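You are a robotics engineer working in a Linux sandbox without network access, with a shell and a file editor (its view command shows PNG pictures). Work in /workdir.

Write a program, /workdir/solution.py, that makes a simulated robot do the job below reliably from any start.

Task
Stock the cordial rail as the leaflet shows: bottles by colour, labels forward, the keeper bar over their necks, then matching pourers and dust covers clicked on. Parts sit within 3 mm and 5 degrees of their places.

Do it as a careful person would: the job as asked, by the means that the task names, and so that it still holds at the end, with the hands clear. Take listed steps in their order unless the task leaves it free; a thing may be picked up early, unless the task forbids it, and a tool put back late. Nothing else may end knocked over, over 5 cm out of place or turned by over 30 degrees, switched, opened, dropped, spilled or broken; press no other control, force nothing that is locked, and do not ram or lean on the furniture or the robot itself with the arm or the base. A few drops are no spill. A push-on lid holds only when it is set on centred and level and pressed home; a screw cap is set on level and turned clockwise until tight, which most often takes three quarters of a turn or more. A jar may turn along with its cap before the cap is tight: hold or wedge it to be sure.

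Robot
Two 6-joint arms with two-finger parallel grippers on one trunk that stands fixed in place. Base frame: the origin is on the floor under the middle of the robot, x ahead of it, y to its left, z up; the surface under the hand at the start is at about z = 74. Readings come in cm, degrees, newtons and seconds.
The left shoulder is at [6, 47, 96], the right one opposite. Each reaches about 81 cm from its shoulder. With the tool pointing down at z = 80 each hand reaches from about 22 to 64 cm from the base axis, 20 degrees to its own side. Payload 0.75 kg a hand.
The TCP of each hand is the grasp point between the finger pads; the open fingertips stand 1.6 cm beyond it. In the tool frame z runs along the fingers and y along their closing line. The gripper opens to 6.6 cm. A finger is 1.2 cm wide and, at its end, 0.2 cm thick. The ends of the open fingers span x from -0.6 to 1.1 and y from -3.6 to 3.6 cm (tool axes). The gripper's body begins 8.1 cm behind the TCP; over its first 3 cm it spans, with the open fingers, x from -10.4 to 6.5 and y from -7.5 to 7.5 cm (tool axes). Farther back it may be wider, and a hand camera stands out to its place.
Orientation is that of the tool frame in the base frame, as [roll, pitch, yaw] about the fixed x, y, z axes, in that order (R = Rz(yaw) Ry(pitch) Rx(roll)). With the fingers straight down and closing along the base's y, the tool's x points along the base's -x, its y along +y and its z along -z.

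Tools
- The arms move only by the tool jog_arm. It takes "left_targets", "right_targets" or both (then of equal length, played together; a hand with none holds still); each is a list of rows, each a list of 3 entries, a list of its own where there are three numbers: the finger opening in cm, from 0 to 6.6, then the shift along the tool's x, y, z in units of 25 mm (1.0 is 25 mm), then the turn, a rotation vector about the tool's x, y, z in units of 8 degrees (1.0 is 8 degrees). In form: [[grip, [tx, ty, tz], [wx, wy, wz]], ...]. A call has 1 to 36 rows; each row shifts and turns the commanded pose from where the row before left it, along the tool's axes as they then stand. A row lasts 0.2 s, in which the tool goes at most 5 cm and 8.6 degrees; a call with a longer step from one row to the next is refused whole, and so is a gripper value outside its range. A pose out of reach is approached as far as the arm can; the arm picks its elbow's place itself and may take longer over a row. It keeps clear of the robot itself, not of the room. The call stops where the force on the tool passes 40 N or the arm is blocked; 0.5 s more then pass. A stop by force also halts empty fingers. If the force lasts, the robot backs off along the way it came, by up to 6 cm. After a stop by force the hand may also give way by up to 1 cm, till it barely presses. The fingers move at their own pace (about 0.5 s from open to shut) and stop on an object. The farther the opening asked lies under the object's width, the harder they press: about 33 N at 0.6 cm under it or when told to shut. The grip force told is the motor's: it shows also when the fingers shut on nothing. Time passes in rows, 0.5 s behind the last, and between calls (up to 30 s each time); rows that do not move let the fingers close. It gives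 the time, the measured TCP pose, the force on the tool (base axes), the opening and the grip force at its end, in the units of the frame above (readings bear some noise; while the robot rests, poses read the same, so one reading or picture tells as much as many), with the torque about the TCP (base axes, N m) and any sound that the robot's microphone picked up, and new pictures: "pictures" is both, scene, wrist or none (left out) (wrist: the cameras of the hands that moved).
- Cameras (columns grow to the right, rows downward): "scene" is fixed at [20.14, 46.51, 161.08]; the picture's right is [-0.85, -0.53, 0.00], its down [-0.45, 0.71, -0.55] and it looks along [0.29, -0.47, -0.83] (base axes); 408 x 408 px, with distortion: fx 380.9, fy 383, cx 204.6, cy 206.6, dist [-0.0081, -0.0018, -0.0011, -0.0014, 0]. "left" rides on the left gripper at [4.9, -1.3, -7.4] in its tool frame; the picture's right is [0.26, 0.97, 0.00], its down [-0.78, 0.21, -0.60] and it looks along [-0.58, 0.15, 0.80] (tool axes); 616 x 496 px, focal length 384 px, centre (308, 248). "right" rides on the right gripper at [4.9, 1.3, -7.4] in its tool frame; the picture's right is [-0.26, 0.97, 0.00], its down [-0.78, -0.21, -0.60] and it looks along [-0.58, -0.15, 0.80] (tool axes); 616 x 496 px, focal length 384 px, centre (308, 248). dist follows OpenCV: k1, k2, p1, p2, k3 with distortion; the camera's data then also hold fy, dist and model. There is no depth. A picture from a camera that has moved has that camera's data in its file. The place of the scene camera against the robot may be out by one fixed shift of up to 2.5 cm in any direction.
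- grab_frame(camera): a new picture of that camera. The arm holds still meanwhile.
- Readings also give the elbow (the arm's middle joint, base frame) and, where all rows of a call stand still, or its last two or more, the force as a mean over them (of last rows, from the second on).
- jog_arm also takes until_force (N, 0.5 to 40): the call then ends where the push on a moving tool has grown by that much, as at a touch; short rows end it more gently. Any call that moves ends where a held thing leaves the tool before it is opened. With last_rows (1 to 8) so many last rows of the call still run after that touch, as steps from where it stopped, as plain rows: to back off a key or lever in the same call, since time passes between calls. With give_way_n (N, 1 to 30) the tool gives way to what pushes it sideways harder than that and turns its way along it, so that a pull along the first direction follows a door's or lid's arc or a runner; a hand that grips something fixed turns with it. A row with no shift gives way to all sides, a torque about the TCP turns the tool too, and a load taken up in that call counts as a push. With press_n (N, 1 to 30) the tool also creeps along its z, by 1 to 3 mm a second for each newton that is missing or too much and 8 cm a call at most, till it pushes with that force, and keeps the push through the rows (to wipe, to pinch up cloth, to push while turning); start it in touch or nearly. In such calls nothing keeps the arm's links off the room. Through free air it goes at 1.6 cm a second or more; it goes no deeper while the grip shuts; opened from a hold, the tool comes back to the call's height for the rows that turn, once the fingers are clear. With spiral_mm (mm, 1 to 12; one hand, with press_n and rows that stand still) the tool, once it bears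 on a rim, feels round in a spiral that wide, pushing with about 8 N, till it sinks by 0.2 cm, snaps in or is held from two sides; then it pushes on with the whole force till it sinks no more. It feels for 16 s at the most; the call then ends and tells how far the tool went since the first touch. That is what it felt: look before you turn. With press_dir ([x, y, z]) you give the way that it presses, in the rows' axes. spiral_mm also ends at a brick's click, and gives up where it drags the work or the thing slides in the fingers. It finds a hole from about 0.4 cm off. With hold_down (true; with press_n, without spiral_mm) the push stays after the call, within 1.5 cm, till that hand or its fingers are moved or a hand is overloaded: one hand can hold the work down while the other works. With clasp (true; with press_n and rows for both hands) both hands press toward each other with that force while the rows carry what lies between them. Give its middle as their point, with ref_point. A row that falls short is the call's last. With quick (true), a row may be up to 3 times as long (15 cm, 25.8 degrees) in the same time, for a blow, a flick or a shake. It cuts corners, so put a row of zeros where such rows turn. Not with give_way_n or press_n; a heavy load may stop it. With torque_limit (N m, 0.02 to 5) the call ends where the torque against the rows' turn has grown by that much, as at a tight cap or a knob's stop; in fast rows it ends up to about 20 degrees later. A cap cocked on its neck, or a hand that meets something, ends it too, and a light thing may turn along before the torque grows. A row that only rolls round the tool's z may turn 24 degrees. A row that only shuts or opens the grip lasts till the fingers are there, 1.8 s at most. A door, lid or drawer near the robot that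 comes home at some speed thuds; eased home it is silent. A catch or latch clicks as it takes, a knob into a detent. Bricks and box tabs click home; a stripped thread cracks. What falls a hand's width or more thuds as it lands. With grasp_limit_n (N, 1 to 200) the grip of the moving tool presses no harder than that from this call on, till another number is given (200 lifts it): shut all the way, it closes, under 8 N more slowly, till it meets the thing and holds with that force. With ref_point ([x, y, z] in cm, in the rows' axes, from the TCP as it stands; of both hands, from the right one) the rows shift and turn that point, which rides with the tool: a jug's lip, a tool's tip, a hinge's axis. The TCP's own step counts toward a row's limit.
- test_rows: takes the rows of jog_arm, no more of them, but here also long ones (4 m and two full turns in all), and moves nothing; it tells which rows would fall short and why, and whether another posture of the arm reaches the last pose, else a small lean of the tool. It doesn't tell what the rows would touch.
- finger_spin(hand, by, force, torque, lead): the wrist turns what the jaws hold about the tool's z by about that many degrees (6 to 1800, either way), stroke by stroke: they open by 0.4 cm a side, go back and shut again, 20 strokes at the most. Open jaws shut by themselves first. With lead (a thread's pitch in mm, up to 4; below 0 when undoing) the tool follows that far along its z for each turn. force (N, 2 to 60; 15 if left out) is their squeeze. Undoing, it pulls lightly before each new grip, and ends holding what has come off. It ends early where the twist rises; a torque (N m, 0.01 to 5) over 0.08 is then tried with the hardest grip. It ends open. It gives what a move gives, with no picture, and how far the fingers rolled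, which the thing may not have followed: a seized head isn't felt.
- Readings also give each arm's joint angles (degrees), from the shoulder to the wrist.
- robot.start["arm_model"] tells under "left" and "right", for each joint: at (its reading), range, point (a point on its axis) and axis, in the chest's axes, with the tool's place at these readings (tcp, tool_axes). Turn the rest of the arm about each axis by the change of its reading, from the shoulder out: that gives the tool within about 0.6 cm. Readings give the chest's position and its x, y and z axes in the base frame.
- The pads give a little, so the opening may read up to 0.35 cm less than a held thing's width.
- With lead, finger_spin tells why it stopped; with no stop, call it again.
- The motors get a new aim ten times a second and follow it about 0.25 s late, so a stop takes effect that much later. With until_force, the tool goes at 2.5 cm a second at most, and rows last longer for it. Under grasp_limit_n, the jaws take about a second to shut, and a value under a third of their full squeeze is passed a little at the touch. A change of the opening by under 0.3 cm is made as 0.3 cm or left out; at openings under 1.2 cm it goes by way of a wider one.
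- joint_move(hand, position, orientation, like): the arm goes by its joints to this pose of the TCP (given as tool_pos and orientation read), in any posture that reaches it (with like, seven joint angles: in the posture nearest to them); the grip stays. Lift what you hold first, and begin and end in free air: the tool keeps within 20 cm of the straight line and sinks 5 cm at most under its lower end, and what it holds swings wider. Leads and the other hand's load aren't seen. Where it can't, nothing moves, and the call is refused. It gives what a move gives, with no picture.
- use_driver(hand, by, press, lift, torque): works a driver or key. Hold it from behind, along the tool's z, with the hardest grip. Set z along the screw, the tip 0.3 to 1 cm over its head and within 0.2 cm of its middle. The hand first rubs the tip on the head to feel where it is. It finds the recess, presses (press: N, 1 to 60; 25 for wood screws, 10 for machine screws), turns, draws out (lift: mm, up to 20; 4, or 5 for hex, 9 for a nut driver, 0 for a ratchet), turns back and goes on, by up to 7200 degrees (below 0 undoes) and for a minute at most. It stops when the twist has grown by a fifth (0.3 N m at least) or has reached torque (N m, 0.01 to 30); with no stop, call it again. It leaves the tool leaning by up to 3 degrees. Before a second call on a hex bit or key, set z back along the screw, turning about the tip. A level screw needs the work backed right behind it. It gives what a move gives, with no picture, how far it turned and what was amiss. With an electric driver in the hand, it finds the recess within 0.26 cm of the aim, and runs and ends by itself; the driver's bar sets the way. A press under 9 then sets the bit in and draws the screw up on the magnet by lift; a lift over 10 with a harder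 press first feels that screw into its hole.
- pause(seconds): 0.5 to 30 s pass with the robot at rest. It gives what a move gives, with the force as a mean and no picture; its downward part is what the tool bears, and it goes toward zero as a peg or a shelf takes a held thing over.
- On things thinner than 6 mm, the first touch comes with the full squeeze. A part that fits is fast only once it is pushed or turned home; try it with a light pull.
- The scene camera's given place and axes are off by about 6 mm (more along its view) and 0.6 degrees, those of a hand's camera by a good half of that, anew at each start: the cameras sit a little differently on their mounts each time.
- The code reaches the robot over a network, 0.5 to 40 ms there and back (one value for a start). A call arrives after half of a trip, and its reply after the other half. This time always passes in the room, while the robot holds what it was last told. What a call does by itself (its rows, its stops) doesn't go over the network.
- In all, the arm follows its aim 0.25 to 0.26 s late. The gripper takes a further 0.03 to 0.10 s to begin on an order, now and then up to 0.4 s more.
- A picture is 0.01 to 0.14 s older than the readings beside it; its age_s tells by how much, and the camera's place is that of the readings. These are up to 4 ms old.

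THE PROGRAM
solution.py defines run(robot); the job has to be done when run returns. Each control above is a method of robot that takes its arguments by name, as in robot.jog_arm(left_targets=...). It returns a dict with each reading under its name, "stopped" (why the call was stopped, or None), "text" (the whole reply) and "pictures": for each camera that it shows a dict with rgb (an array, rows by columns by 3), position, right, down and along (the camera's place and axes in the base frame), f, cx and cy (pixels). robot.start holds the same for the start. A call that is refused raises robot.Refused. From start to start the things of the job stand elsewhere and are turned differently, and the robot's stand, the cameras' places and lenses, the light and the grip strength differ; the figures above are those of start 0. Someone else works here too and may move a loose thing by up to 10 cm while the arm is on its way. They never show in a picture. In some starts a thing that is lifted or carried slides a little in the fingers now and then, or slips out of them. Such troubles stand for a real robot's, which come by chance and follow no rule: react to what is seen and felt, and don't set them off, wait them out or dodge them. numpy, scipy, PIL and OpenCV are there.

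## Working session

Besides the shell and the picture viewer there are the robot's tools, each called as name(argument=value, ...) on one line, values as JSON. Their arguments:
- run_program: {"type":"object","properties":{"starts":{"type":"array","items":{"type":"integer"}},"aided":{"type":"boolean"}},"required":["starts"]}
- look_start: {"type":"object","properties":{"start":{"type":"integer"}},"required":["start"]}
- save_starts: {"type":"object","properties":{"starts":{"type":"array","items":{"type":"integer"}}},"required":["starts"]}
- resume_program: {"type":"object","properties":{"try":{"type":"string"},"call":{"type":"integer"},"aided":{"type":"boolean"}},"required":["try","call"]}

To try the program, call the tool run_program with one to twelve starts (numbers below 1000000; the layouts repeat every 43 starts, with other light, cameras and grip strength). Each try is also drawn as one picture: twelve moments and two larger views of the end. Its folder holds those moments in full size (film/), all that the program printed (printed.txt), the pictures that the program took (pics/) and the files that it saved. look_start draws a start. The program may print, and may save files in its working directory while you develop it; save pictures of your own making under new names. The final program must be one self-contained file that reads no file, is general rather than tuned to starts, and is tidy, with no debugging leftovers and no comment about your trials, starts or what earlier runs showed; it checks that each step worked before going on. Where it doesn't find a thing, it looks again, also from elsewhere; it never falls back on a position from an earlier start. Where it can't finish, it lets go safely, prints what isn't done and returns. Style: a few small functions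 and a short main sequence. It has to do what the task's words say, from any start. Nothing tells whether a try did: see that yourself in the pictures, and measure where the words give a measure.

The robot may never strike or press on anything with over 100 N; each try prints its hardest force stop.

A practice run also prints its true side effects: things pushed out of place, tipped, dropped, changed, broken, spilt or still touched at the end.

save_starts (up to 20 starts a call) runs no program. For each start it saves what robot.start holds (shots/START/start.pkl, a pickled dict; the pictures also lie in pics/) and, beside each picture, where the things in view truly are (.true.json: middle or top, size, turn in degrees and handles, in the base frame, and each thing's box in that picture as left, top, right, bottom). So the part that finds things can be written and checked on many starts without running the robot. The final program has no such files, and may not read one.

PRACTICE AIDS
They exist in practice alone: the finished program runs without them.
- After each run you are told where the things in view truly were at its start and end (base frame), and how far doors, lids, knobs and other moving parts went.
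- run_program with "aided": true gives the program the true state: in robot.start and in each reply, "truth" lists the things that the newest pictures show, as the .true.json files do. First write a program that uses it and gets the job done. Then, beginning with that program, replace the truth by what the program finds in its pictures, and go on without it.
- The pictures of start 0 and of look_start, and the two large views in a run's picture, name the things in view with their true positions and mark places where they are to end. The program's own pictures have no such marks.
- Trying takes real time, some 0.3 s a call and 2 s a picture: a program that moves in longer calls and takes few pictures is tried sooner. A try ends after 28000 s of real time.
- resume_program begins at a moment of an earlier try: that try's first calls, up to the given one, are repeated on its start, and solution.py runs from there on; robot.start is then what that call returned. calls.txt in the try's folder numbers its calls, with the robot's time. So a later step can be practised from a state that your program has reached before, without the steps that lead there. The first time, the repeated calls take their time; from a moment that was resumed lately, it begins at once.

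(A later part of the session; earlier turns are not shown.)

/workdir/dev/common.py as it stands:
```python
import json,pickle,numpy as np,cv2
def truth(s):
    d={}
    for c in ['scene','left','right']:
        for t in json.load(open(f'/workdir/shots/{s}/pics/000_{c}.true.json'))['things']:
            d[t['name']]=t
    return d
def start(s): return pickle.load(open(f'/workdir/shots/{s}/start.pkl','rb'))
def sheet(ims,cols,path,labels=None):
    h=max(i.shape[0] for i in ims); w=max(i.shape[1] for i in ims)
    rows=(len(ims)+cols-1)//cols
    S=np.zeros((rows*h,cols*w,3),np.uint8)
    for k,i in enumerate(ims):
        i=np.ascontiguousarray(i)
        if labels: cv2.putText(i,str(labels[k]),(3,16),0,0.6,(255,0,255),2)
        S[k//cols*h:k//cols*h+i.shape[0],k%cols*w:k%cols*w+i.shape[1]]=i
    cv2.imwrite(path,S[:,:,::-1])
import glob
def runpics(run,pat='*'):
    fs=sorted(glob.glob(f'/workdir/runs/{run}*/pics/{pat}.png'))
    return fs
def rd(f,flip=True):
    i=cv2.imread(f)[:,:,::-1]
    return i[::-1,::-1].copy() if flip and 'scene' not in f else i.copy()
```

```bash
cd /workdir; for f in dev/mk.sh dev/log.py dev/trace.py dev/wrap.py dev/t_d1.py dev/t_c1.py dev/t_b2.py dev/mock.py dev/ov.py dev/calls.py; do echo "## $f"; cat $f; done; cat sol_bak1/g_act.py
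```

```text
## dev/mk.sh
#!/bin/bash
cd /workdir; cat sol/[a-y]_*.py dev/log.py "$@" dev/wrap.py > solution.py; python3 -m py_compile solution.py
## dev/log.py


# ---- development logging
import pickle,time,sys
np.set_printoptions(precision=2,suppress=True,linewidth=220)
TRUTH={};PICS=[];CALLS=[];STATE={};TAG=['']
def note(*a): print(f'[{len(CALLS)+STATE.get("n",0)}]',*a)
class Spy:
    def __init__(s,r): s.r=r;s.start=r.start;s.Refused=r.Refused;s.keep(r.start)
    def keep(s,rep):
        for t in rep.get('truth') or []:
            o=TRUTH.get(t['name'])
            if o and norm(np.array(o['centre'])-t['centre'])>1.5 and not any(a.load for a in STATE['b'].arms): note('MOVED',t['name'],o['centre'],t['centre'],o['yaw'],t['yaw'],t['tilt'],[a.pose[:3,3] for a in STATE['b'].arms])
            TRUTH[t['name']]=t
    def __getattr__(s,n):
        def f(**k):
            rep=getattr(s.r,n)(**k);s.keep(rep)
            CALLS.append((n,k,{a:b for a,b in rep.items() if a not in('pictures','truth')}))
            if n=='grab_frame':
                b=STATE['b'];arm=getattr(b,k['camera'])
                PICS.append(dict(h=arm.name,q=arm.q,width=arm.width,call=len(CALLS),tag=TAG[0],truth=dict(TRUTH),other=(b.other(arm).q,b.other(arm).width),things={t.name:(t.pose,t.carrier and t.carrier.name) for t in b.things}))
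            else:
                snd=[f'{a}: {v}' for a,v in rep.items() if ('sound' in a or 'heard' in a) and v]
                if rep.get('stopped') or snd: note('!!',rep.get('stopped'),snd)
            return rep
        return f
_Bench=Bench
def Bench(robot):
    b=STATE['b']=_Bench(robot);return b
def dump():
    b=STATE['b'];pickle.dump(dict(pics=PICS,calls=CALLS,errors=[a.errors for a in b.arms],things={t.name:(t.pose,t.carrier and t.carrier.name) for t in b.things}),open('log.pkl','wb'))
def snap(name):
    b=STATE['b'];note('SNAP',name)
    pickle.dump(dict(arms=[(a.errors,a.opening,a.play,a.aim,a.load and a.load.name) for a in b.arms],more=[(a.hold,a.goal,a.trim,a.band) for a in b.arms],things={t.name:(t.local,t.carrier and t.carrier.name) for t in b.things},truth=dict(TRUTH),n=len(CALLS)+STATE.get('n',0)),open(f'snap_{len(CALLS)+STATE.get("n",0)}.pkl','wb'))
def restore(b,path):
    d=pickle.load(open(path,'rb'));N={t.name:t for t in b.things+list(b.arms)};N[None]=None
    for a,(e,o,p,aim,l) in zip(b.arms,d['arms']): a.set_errors(e);a.opening,a.load=o,N[l]
    for n,(l,c) in d['things'].items(): N[n].local,N[n].carrier=l,N[c]
    for a,x in zip(b.arms,d['arms']): a.rest(x[2])
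    for a,x,y in zip(b.arms,d['arms'],d.get('more',[])): a.hold,a.goal,a.trim,a.band=y;a.aim=x[3]
    TRUTH.update(d['truth']);STATE['n']=d['n'];b.limits=LIMITS
FR=dict(green='apple',red='cherry',yellow='lemon',blue='blueberry')
def tname(t): return {'rail':'cordial rail','board':'pourer board'}.get(t.name) or (FR[t.colour]+' cordial bottle' if isinstance(t,Bottle) else t.name)
def tr(t):
    x=TRUTH.get(tname(t));return x and (x['centre'],x['yaw'],x['tilt'])
def show(t):
    if t.pose is None: return f'{t.name} None truth {tr(t)}'
    c=apply(t.pose,(t.points.min(0)+t.points.max(0))[None]/2)[0]
    return f'{t.name} {c} yaw {np.degrees(np.arctan2(t.pose[1,0],t.pose[0,0])):.1f} tilt {np.degrees(np.arccos(min(1,t.pose[2,2]))):.1f} truth {tr(t)}'
## dev/trace.py
_refit=_Bench.refit
def refit(s,thing,views,spread,reach=11,frame=None):
    p=thing.pose;f=Fit(views,thing.edges,thing.pose,spread,reach,s.solids(thing),frame);r=_refit(s,thing,views,spread,reach,frame)
    note('refit',thing.name,r,f.count,round(f.share,2),'turn',untwist(f.pose@inv(p))[:3],'move',(f.pose-p)[:3,3]);return r
_Bench.refit=refit
def traced(name):
    f=getattr(Arm,name)
    def g(s,*a,**k):
        n=len(CALLS);p=s.pose;r=f(s,*a,**k)
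        note(s.name,name,'calls',len(CALLS)-n,'moved',(s.pose-p)[:3,3],'F',s.force,'w',s.width,'miss',untwist(s.pose@inv(s.goal))[:3],(s.pose-s.goal)[:3,3],'' if not s.load or s.load.base.pose is None or abs(height(s.load))>5 else f'seat {(s.load.pose-s.load.base.pose@s.load.seat)[:3,3]}');return r
    setattr(Arm,name,g)
for n in('line_up','slide','sink','push','grip','wiggle'): traced(n)
_fit_rail=_Bench.fit_rail
def fit_rail(s,view,pose,spread,reach):
    f=_fit_rail(s,view,pose,spread,reach);note('anchor',f.count,round(f.share,2),untwist(inv(pose)@f.pose),'cam',view.camera[:3,3]);return f
_Bench.fit_rail=fit_rail
## dev/wrap.py

def run(robot):
    import traceback
    out=sys.stdout;sys.stdout=open('out.txt','w',buffering=1);t0=time.time();c0=time.process_time()
    try: main(Spy(robot))
    except Exception as e:
        traceback.print_exc(file=sys.stdout);print('ERR',repr(e)[:200],file=out)
    note('real',round(time.time()-t0),'cpu',round(time.process_time()-c0),'pics',len(PICS));dump()
    sys.stdout=out
## dev/t_d1.py
def fetch(b,t):
    r=Planner(b,t).route();note(t.name,r.cost,r.arm.name,r.grasp.width,r.grasp.opening,r.grasp.release,desc(t.pose,r.grasp.pose),r.take is not None and desc(t.base.pose@r.take.seat,r.take.pose));arm=r.arm;g=r.grasp
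    TAG[0]='grasp';grasp(b,arm,t,g);lift(arm,LIFT);note(show(t));snap('lifted')
    TAG[0]='hold';check_hold(b,arm,b.look(arm));note(show(t))
    if r.take is not None:
        TAG[0]='over';hand_over(b,r);arm=b.other(arm);g=r.take;note(show(t));snap('taken')
        TAG[0]='hold';check_hold(b,arm,b.look(arm));note(show(t))
    return arm,g
def desc(pose,G):
    M=pose@G;return f'tilt {np.degrees(np.arccos(-M[2,2])):.0f} cam {"over" if M[2,0]>0 else "under"} at {G[:3,3]}'
def main(robot):
    b=Bench(robot);L,R=b.arms;restore(b,'/workdir/runs/033_start0/snap_349.pkl');b.bar.put(b.rail.pose@b.bar.seat,b.rail)
    t=b.pourers[3];arm,g=fetch(b,t)
    TAG[0]='place';st=place(b,arm,g);note(show(t));snap('sunk')
    feel(arm,1.5,0);b.look(b.other(arm));note(show(t));snap('felt')
    for f in(8,12,16,20,24,28):
        arm.push(f,t.local[:3,3]);note(arm.reply['text'][-200:] if f==8 else '');b.look(b.other(arm));note(show(t))
## dev/t_c1.py
def main(robot):
    b=Bench(robot);L,R=b.arms;restore(b,'/workdir/runs/027_start0/snap_282.pkl');b.covers[1].put(None)
    for a in b.arms: b.park(a)
    t=b.bar
    r=Planner(b,t).route();note(t.name,r.cost,r.arm.name,r.grasp.opening,r.grasp.release,untwist(r.grasp.pose),r.take is not None and untwist(r.take.pose));arm=r.arm;g=r.grasp
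    TAG[0]='grasp';grasp(b,arm,t,g);lift(arm,LIFT);note(show(t));snap('lifted')
    TAG[0]='hold';check_hold(b,arm,b.look(arm));note(show(t))
    if r.take is not None:
        TAG[0]='over';hand_over(b,r);arm=b.other(arm);g=r.take;note(show(t));snap('taken')
    TAG[0]='place';gone,st=place(b,arm,g);note(show(t));snap('sunk')
    b.refit(t,b.watch(b.other(arm),st),[3,3,3,.3,.3,.4]);note(show(t),untwist(inv(b.rail.pose@t.seat)@t.pose))
## dev/t_b2.py
def main(robot):
    b=Bench(robot);L,R=b.arms;restore(b,'/workdir/runs/026_start0/snap_110.pkl');b.covers[1].put(None)
    for t in sorted(b.bottles,key=lambda t:-norm((t.base.pose@t.seat)[:3,3]-shoulder(-1)))+[]:
        if t.carrier: continue
        cost,arm,g,_,_=Planner(b,t).route();note(t.name,cost,arm.name,g.opening,g.release)
        TAG[0]='grasp';grasp(b,arm,t,g);lift(arm,LIFT);note(show(t))
        TAG[0]='place';gone,st=place(b,arm,g);note(show(t))
        if gone<2: return
        release(arm,g.release,t.base);TAG[0]='verify';b.refit(t,b.watch(b.other(arm),st),[1,1,5,.3,.3,.2]);note(show(t),untwist(inv(t.seat)@t.local));b.park(b.other(arm));snap(t.name)
## dev/mock.py
import sys,numpy as np,runpy,os
sys.path.insert(0,'/workdir/dev')
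from common import truth,start
from scipy.spatial.transform import Rotation as Rot
class Mock:
    class Refused(Exception): pass
    def __init__(s,n,G):
        s.G=G;s.n=n;st=start(n);s.M={};s.w={'left':6.6,'right':6.6};s.truth=list(truth(n).values());s.calls=0;s.rows=0;s.pics=0
        for h in s.w:
            M=np.eye(4);M[:3,:3]=Rot.from_euler('xyz',st[h+'_orientation'],degrees=True).as_matrix();M[:3,3]=st[h+'_tool_pos'];s.M[h]=M
        s.meas=dict(s.M);s.start=s.reply();s.start['pictures']=st['pictures'];s.start['truth']=s.truth
    def reply(s):
        r={'stopped':None,'text':'','time':s.rows*.2}
        for h,M in s.meas.items(): r.update({h+'_tool_pos':list(M[:3,3]),h+'_orientation':list(Rot.from_matrix(M[:3,:3]).as_euler('xyz',degrees=True)),h+'_width':s.w[h],h+'_force':[0,0,0],h+'_finger_force':0})
        return r
    def jog_arm(s,**k):
        G=s.G;s.calls+=1
        for h in s.w:
            side=1 if h=='right' else -1
            for g,t,w in k.get(h+'_targets',[]):
                assert np.linalg.norm(t)<=2 and np.linalg.norm(w)<=8.6/8 and 0<=g<=6.6
                s.M[h]=s.M[h]@G['twist'](np.r_[np.array(w)*8,np.array(t)*2.5]);s.w[h]=g;s.rows+=1
                c=G['inverse'](side,s.M[h]);q=G['inverse'](side,s.meas[h]);assert not np.isnan(c).any(),'aim out of reach'
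                r=np.linalg.norm((G['links'](side,c)[1][:3,3]-G['shoulder'](side))[:2]);c=c-[0,-.025*r,-.48,0,-.15,0];d=np.array([.2,.012*r,.22,.08,.12,.22])
                s.meas[h]=G['forward'](side,np.clip(q,c-d,c+d))
        return s.reply()
    def grab_frame(s,camera):
        s.pics+=1;return {'pictures':{camera:s.start['pictures'][camera]},'truth':s.truth}
if __name__=='__main__':
    os.chdir('/workdir/tmp');G=runpy.run_path('/workdir/solution.py')
    for n in sys.argv[1:]: G['main'](Mock(int(n),G))
## dev/ov.py
# usage: ov.py run [indices...]  -> /tmp/ov.png with overlays of the believed poses at each picture
exec(open('/workdir/dev/off.py').read())
def setup(b,v):
    p=v.info;v.arm.q=p['q'];v.arm.width=p['width'];o=b.other(v.arm);o.q,o.width=p['other']
    N={t.name:t for t in b.things+list(b.arms)};N[None]=None
    for a in b.arms: a.load=None
    for t in b.things:
        M,c=p['things'][t.name];t.put(M,N[c])
        if c in('left','right'): N[c].load=t
def final(run):
    b,d,V=replay(run);N={t.name:t for t in b.things+list(b.arms)};N[None]=None;b.limits=LIMITS
    for a in b.arms: a.read(d['calls'][-1][2]);a.opening=a.width
    for t in b.things:
        M,c=d['things'][t.name];t.put(M,N[c])
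        if c in('left','right'): N[c].load=t
    return b,d,V
if __name__=='__main__':
    b,d,V=replay(sys.argv[1]);idx=[int(i) for i in sys.argv[2:] if i!='raw'] or range(len(V));ims=[]
    for i in idx:
        v=V[i];setup(b,v);ims.append(overlay(v,[] if 'raw' in sys.argv else [t for t in b.things if t.pose is not None and (inv(v.camera)@t.pose)[2,3]>1]))
    sheet(ims,min(len(ims),2 if len(ims)<5 else 3),'/tmp/ov.png',[f'{i} {V[i].tag}' for i in idx])
## dev/calls.py
exec(open('/workdir/dev/off.py').read())
d=pickle.load(open(glob.glob(f'/workdir/runs/{sys.argv[1]}/log.pkl')[0],'rb'));h=sys.argv[2];lo,hi,off=map(int,sys.argv[3:6])
a=Arm(Rob,h);a.set_errors(d['errors'][h=='right']);prev=None
for i,(n,k,r) in enumerate(d['calls']):
    if h+'_targets' not in k: continue
    D=np.eye(4)
    for g,t,w in k[h+'_targets']: D=D@twist(np.r_[np.array(w)*8,np.array(t)*2.5])
    q0=a.q;a.read(r)
    if lo<=i+1+off<=hi:
        M0=forward(a.side,q0);M1=forward(a.side,a.q)
        print(i+1+off,len(k[h+'_targets']),'q',a.q.round(1),'cmd dq',inverse(a.side,M0@D)-q0,'got',a.q-q0,'cmd',(M0@D-M0)[:3,3],'got',(M1-M0)[:3,3],'F',a.force.round(),a.width,[k for k in r if 'reach' in k])

# ----------------------------------------------------------------- handling

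HELD = [1.5, 5, 1.5, .3, .15, .3]    # how far a held thing may be off, in the tool's frame


def track(bench, view, thing):
    """Corrects the pose of a thing that is about to be touched."""
    spread = [.3, .3, 1.5, .5, .5, .2] if thing.level and not thing.carrier else [3, 3, 4, .4, .4, .2]
    if not bench.refit(thing, [view], spread, 16, shift(*thing.pose[:3, 3])):
        raise Failed(f'the {thing.name} is not where it was')


def check_hold(bench, arm, view):
    if not bench.refit(arm.load, [view], HELD, 22, arm.pose):
        raise Failed(f'the {arm.load.name} is not in the hand as it was')


def grasp(bench, arm, thing, g):
    arm.grip(g.opening)
    bench.go(arm, arm.joints_for(thing.pose @ g.pose @ shift(z=-BACK)))
    for back in (3, 2.4):
        track(bench, bench.look(arm), thing)
        tool = thing.pose @ g.pose
        arm.line_up(tool @ shift(z=-back), tool[:3, 2], tolerance=.08, tries=2 if back == 3 else 5)
    arm.slide(tool)
    arm.grip(0)
    miss = (inv(arm.pose) @ tool)[:3, 3] * [1, 0, 1]
    thing.put(arm.pose @ shift(*miss) @ inv(g.pose), arm)
    arm.load, arm.hold = thing, g


def lift(arm, height):
    start = arm.goal = arm.pose
    for z in (.3, .7, 1.2, 2, height):
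        arm.slide(shift(z=z) @ start, steer=.7)


def withdraw(arm, opening):
    arm.load = None
    arm.relax()
    arm.grip(opening)
    for back in (.7, 1.5, BACK - 2.2):
        arm.slide(arm.goal @ shift(z=-back), steer=.7)


def release(arm, opening, base):
    arm.load.put(arm.load.pose, base)
    withdraw(arm, opening)


def hand_over(bench, route):
    giver, taker, thing = route.arm, bench.other(route.arm), route.arm.load
    bench.go(giver, giver.joints_for(route.meeting @ inv(thing.local)))
    grasp(bench, taker, thing, route.take)
    withdraw(giver, route.grasp.release)
    bench.park(giver)


def place(bench, arm, g):
    thing, base = arm.load, arm.load.base

    def above(height):
        return shift(z=thing.DEPTH + height) @ base.pose @ g.seat @ inv(thing.local)
    bench.go(arm, arm.joints_for(above(HOVER)))
    watcher = bench.other(arm)
    stations = bench.stations(watcher, thing)
    arm.line_up(above(1), -UP, thing.local[:3, 3], tries=1)
    for _ in range(3):
        before = above(.4) @ thing.local
        views, stations = bench.watch(watcher, stations), stations[::-1]
        if base is not bench.rail:
            bench.refit(base, views, [1, 1, .1, .2, .2, .1], 7)
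        if not bench.refit(thing, views, [3, 3, 8, .5, .5, .4], 16):
            raise Failed(f'the {thing.name} is not in the hand as it was')
        miss = untwist(inv(before) @ thing.pose)
        arm.line_up(above(.4), -UP, thing.local[:3, 3])
        if norm(miss[:3]) < 3 and norm(miss[3:5]) < .4:
            break
    arm.sink(thing.DEPTH + 1.2)
    return stations


def height(thing):
    """How far a thing is over its seat."""
    return (thing.pose - thing.base.pose @ thing.seat)[2, 3]


def feel(arm, goal, swing):
    """Feels round, bearing lightly, till the held thing has sunk to a height over its seat; tells whether it has."""
    thing, lead = arm.load, np.clip(arm.lead, .35, .7)
    for radius in (.15, .2, .3, .4):
        if height(thing) > goal:
            arm.wiggle(thing.local[:3, 3], radius, swing * radius)
        while arm.lead < lead - .12 and height(thing) > -.5:
            arm.slide(shift(z=arm.lead - lead) @ arm.goal)
    return height(thing) < goal
```

View /workdir/start0/pics/000_scene.png

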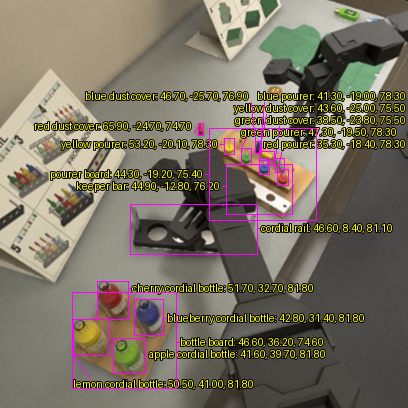

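```bash
cd /workdir; ls runs | tail -20; ls runs/034_start0; cat runs/034_start0/out.txt | cut -c1-220 | tail -60; cat runs/034_start0/printed.txt | tail -30; cat dev/off.py
```

```text
018_start33
019_start13
019_start24
019_start33
020_start0
021_start0
021_start24
022_start0
023_start0
024_start0
025_start0
026_start0
027_start0
028_start0
029_start0
030_start0
031_start0
032_start0
033_start0
034_start0
calls.txt
film
film.png
log.pkl
out.txt
pics
printed.txt
snap_366.pkl
snap_386.pkl
snap_411.pkl
snap_412.pkl
solution.py
[369] left grip calls 1 moved [0.07 0.12 0.52] F [ 1.47 -0.97  0.2 ] w 3.91 miss [-0.15 -0.62 -0.44] [0.08 0.13 0.52] 
[371] refit blue pourer True 83 0.88 turn [-0.13  0.25 -0.54] move [-0.   -0.04  0.03]
[375] left line_up calls 4 moved [ 0.19 -2.08 -0.8 ] F [-8.1  5.  -0.8] w 3.91 miss [-0.11 -0.07  0.13] [-0.04 -0.04 -0.04] 
[376] refit blue pourer True 81 0.89 turn [ 0.01 -0.01  0.07] move [-0.03  0.01  0.15]
[378] left line_up calls 2 moved [ 0.03 -0.54 -0.07] F [-6.3  5.4 -0.4] w 3.91 miss [ 0.06 -0.03 -0.01] [ 0.   -0.03 -0.07] 
[379] left slide calls 1 moved [ 0.1  -2.28 -0.78] F [-7.2  6.2 -0.6] w 3.91 miss [0.05 0.09 0.09] [ 0.01 -0.02 -0.1 ] 
[380] left grip calls 1 moved [ 0.06 -0.05  0.1 ] F [-7.39  6.39 -0.16] w 2.58 miss [-0.07  0.18  0.12] [ 0.07 -0.08  0.  ] 
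[382] right grip calls 1 moved [ 0.   -0.01  0.  ] F [1.61 3.55 0.97] w 1.71 miss [ 0.6  -0.31 -0.02] [-0.03  0.05  0.51] 
[383] right slide calls 1 moved [-0.37 -0.21  0.05] F [5.  9.1 0.5] w 1.71 miss [ 0.3   0.08 -0.23] [ 0.15 -0.07  0.14] 
[384] right slide calls 1 moved [-1.33 -0.13  0.7 ] F [4.  9.  0.9] w 1.71 miss [0.16 0.16 0.2 ] [-0.   -0.02 -0.06] 
[385] right slide calls 1 moved [-2.25 -0.24  1.83] F [3.9 8.4 1.1] w 1.71 miss [ 0.03  0.09 -0.15] [-0.05  0.07  0.07] 
[386] blue pourer [ 44.82  -0.69 105.84] yaw 73.3 tilt 70.9 truth ([44.6, -0.5, 106.0], -68.0, 71)
[386] SNAP taken
[387] refit blue pourer True 58 0.69 turn [-0.18  0.32 -0.3 ] move [-0.02  0.08  0.06]
[387] blue pourer [ 44.8   -0.59 105.92] yaw 72.7 tilt 70.6 truth ([44.6, -0.5, 106.0], -68.0, 71)
[390] left line_up calls 2 moved [ 0.25  0.67 -0.59] F [-6.2  2.2  2.9] w 2.55 miss [-0.19  0.63  0.29] [ 0.15  0.25 -0.03] seat [0.13 0.25 2.67]
[394] anchor 175 0.64 [-0.4  -0.83 -0.19  0.08  0.1   0.03] cam [46.95 -0.83 99.  ]
[394] anchor 431 0.66 [-0.37 -0.11 -0.06 -0.08 -0.11  0.19] cam [ 61.45  -7.84 101.41]
[394] refit blue bottle True 280 0.84 turn [ 0.56 -0.13  0.03] move [0.01 0.11 0.04]
[394] refit blue pourer True 134 0.77 turn [ 1.3   1.12 -0.02] move [ 0.08 -0.09  0.04]
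[400] left line_up calls 6 moved [-0.26 -0.19 -0.53] F [-5.3  3.3  3.5] w 2.55 miss [-0.1   0.28 -0.03] [ 0.02 -0.04  0.07] seat [ 0.01 -0.05  2.17]
[401] left slide calls 1 moved [ 0.04  0.   -0.23] F [-4.  2.  4.] w 2.55 miss [-0.32 -0.04  0.27] [ 0.06 -0.04  0.03] seat [ 0.06 -0.05  1.94]
[402] left slide calls 1 moved [-0.02 -0.09 -0.14] F [-6.1  2.6  2.7] w 2.55 miss [-0.25 -0.12  0.17] [ 0.04 -0.13  0.09] seat [ 0.05 -0.14  1.8 ]
[403] left slide calls 1 moved [ 0.07 -0.03 -0.24] F [-5.9  3.3  3.6] w 2.55 miss [-0.21  0.02  0.07] [ 0.11 -0.16  0.05] seat [ 0.11 -0.17  1.56]
[404] left slide calls 1 moved [-0.05 -0.02 -0.15] F [-5.8  1.3  3.3] w 2.55 miss [-0.22  0.01 -0.03] [ 0.06 -0.18  0.1 ] seat [ 0.06 -0.19  1.4 ]
[405] left slide calls 1 moved [-0.03  0.01 -0.18] F [-5.2  3.   4.6] w 2.55 miss [-0.23 -0.11 -0.03] [ 0.03 -0.17  0.12] seat [ 0.03 -0.18  1.22]
[406] left slide calls 1 moved [-0.02  0.   -0.33] F [-5.2  3.   4.1] w 2.55 miss [-0.2  -0.1  -0.13] [ 0.01 -0.17  0.09] seat [ 0.01 -0.18  0.89]
[407] left slide calls 1 moved [ 0.03  0.01 -0.3 ] F [-5.9  3.3  2.3] w 2.55 miss [-0.21 -0.1  -0.03] [ 0.04 -0.16  0.09] seat [ 0.04 -0.17  0.59]
[408] left slide calls 1 moved [-0.02  0.   -0.29] F [-5.2  3.2  3.7] w 2.58 miss [-0.21 -0.11 -0.03] [ 0.02 -0.16  0.1 ] seat [ 0.02 -0.17  0.3 ]
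[409] left slide calls 1 moved [ 0.06 -0.02 -0.14] F [-6.   3.5  5. ] w 2.58 miss [-0.39 -0.21 -0.03] [ 0.08 -0.18  0.26] seat [ 0.09 -0.19  0.16]
[410] left slide calls 1 moved [ 0.03 -0.02 -0.  ] F [-6.   4.1  7.3] w 2.58 miss [-0.66 -0.54 -0.02] [ 0.11 -0.2   0.56] seat [ 0.13 -0.22  0.17]
[411] left slide calls 1 moved [ 0.05 -0.05  0.03] F [-6.7  4.5  8.8] w 2.58 miss [-0.96 -0.83 -0.11] [ 0.16 -0.25  0.89] seat [ 0.19 -0.28  0.2 ]
[411] left sink calls 11 moved [ 0.14 -0.21 -1.98] F [-6.7  4.5  8.8] w 2.58 miss [-0.96 -0.83 -0.11] [ 0.16 -0.25  0.89] seat [ 0.19 -0.28  0.2 ]
[411] blue pourer [55.39 11.96 90.49] yaw 84.2 tilt 0.8 truth ([54.9, 12.4, 90.4], -2.0, 1)
[411] SNAP sunk
[412] blue pourer [55.39 11.96 90.49] yaw 84.2 tilt 0.8 truth ([54.9, 12.4, 90.4], -2.0, 1)
[412] SNAP felt
[413] left push calls 1 moved [ 0.1  -0.04 -0.01] F [-7.5  5.5 11.3] w 2.58 miss [-1.09 -1.17 -0.3 ] [ 0.26 -0.29  0.88] seat [ 0.3  -0.33  0.2 ]
[413] 9.79, -33.11, 109.19]
left joints allow a turn about the tool's z of: [200.0, -150.0]
chest position: [-0.03, 0.01, 95.98]
chest axes: [[1.0, 0.0, 0.0003], [0.0, 1.0, -0.0001], [-0.0003, 0.0001, 1.0]]
[414] blue pourer [55.48 11.92 90.49] yaw 84.0 tilt 1.2 truth ([55.0, 12.3, 90.4], -3.0, 1)
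[415] left push calls 1 moved [ 0.06 -0.08 -0.05] F [-7.9  6.  15.1] w 2.55 miss [-1.29 -1.57 -0.3 ] [ 0.33 -0.38  0.83] seat [ 0.37 -0.42  0.15]
[415] 
[416] blue pourer [55.53 11.85 90.44] yaw 84.0 tilt 1.6 truth ([55.1, 12.2, 90.4], -3.0, 2)
[417] left push calls 1 moved [ 0.05 -0.02 -0.01] F [-9.2  8.8 20.5] w 2.55 miss [-1.34 -1.69 -0.4 ] [ 0.38 -0.4   0.82] seat [ 0.42 -0.44  0.14]
[417] 
[418] blue pourer [55.58 11.83 90.43] yaw 83.9 tilt 1.7 truth ([55.1, 12.2, 90.4], -3.0, 2)
[419] !! None ['heard: snap']
[419] left push calls 1 moved [ 0.08  0.01 -0.11] F [-10.6   7.4  23. ] w 2.55 miss [-1.2  -1.91 -0.6 ] [ 0.46 -0.39  0.71] seat [ 0.51 -0.43  0.04]
[419] 
[420] blue pourer [55.65 11.83 90.33] yaw 83.7 tilt 1.9 truth ([55.3, 12.2, 90.3], -4.0, 2)
[421] left push calls 1 moved [ 0.02 -0.   -0.01] F [-10.7   8.5  27.5] w 2.55 miss [-1.13 -2.01 -0.8 ] [ 0.48 -0.39  0.7 ] seat [ 0.53 -0.43  0.03]
[421] 
[422] blue pourer [55.67 11.83 90.32] yaw 83.5 tilt 2.0 truth ([55.3, 12.2, 90.3], -4.0, 2)
[423] left push calls 1 moved [ 0.    0.01 -0.01] F [-11.3   9.8  30.8] w 2.55 miss [-1.05 -2.09 -0.9 ] [ 0.48 -0.38  0.69] seat [ 0.53 -0.42  0.02]
[423] 
[424] blue pourer [55.67 11.84 90.31] yaw 83.4 tilt 2.0 truth ([55.3, 12.2, 90.3], -4.0, 2)
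[424] real 130 cpu 6 pics 15
import glob,pickle,sys,os
sys.path.insert(0,'/workdir/dev')
for f in sorted(glob.glob('/workdir/sol/[a-y]_*.py')): exec(compile(open(f).read(),f,'exec'))
from common import sheet,truth,start
np.set_printoptions(precision=2,suppress=True,linewidth=200)
class Rob: start=start(0)
def load(run):
    d=pickle.load(open(glob.glob(f'/workdir/runs/{run}/log.pkl')[0],'rb'));A={h:Arm(Rob,h) for h in('left','right')};V=[]
    for a,e in zip(A.values(),d['errors']): a.set_errors(e)
    for p in d['pics']:
        a=A[p['h']];a.q=p['q'];a.width=p['width'];rgb=p['rgb'] if p['rgb'].ndim==3 else cv2.imdecode(p['rgb'],1);v=View(a,rgb);v.rgb=rgb;v.tag=p['tag'];v.truth=p.get('truth');v.info=p;V.append(v)
    return d,V
def gauge(d,V):
    t=V[-1].truth['cordial rail'];M=shift(*t['centre'][:2],74)@turn(2,t['yaw']);R=d['rail']
    if R[:3,0]@M[:3,0]<0: M=M@turn(2,180)
    return shift(*(R[:3,3]-M[:3,3]))
def crop(v,P,half,size,draw=None):
    u=project(inv(v.camera),np.array([P]))[0];h=half*384/norm(v.camera[:3,3]-P);s=size/2/h
    A=np.array([[-s,0,size/2+s*u[0]],[0,-s,size/2+s*u[1]]]);im=cv2.warpAffine(v.rgb,A,(size,size),flags=cv2.INTER_CUBIC)
    for pts,col in draw or []:
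        for p in pts@A[:,:2].T+A[:,2]: cv2.circle(im,(int(p[0]*16),int(p[1]*16)),16,col,-1,cv2.LINE_AA,4)
    return im
def replay(run):
    p=glob.glob(f'/workdir/runs/{run}')[0];d=pickle.load(open(p+'/log.pkl','rb'));b=Bench(Rob);V=[]
    for a,e in zip(b.arms,d['errors']): a.set_errors(e)
    files=sorted((f for f in glob.glob(p+'/pics/*.png') if not os.path.basename(f).startswith('000')),key=lambda f:int(os.path.basename(f).split('_')[0]))
    files=files[len(files)-len(d['pics']):]
    for f,p in zip(files,d['pics']):
        a=getattr(b,p['h']);a.q=p['q'];a.width=p['width'];o=b.other(a);o.q,o.width=p['other'];rgb=cv2.imread(f)[:,:,::-1].copy()
        v=View(a,rgb,o.solids());v.rgb=rgb;v.tag=p['tag'];v.truth=p['truth'];v.info=p;V.append(v)
    return b,d,V
def overlay(v,things,img=None):
    im=(v.rgb if img is None else img).copy()
    for t in things:
        M=inv(v.camera)@t.pose;E=t.edges(inv(M)[:3,3]);E=E[v.sees(apply(t.pose,E[:,:3]))]
        for p in project(M,E[:,:3]): cv2.circle(im,(int(p[0]*16),int(p[1]*16)),12,(255,0,255),-1,cv2.LINE_AA,4)
    return im[::-1,::-1].copy()
```

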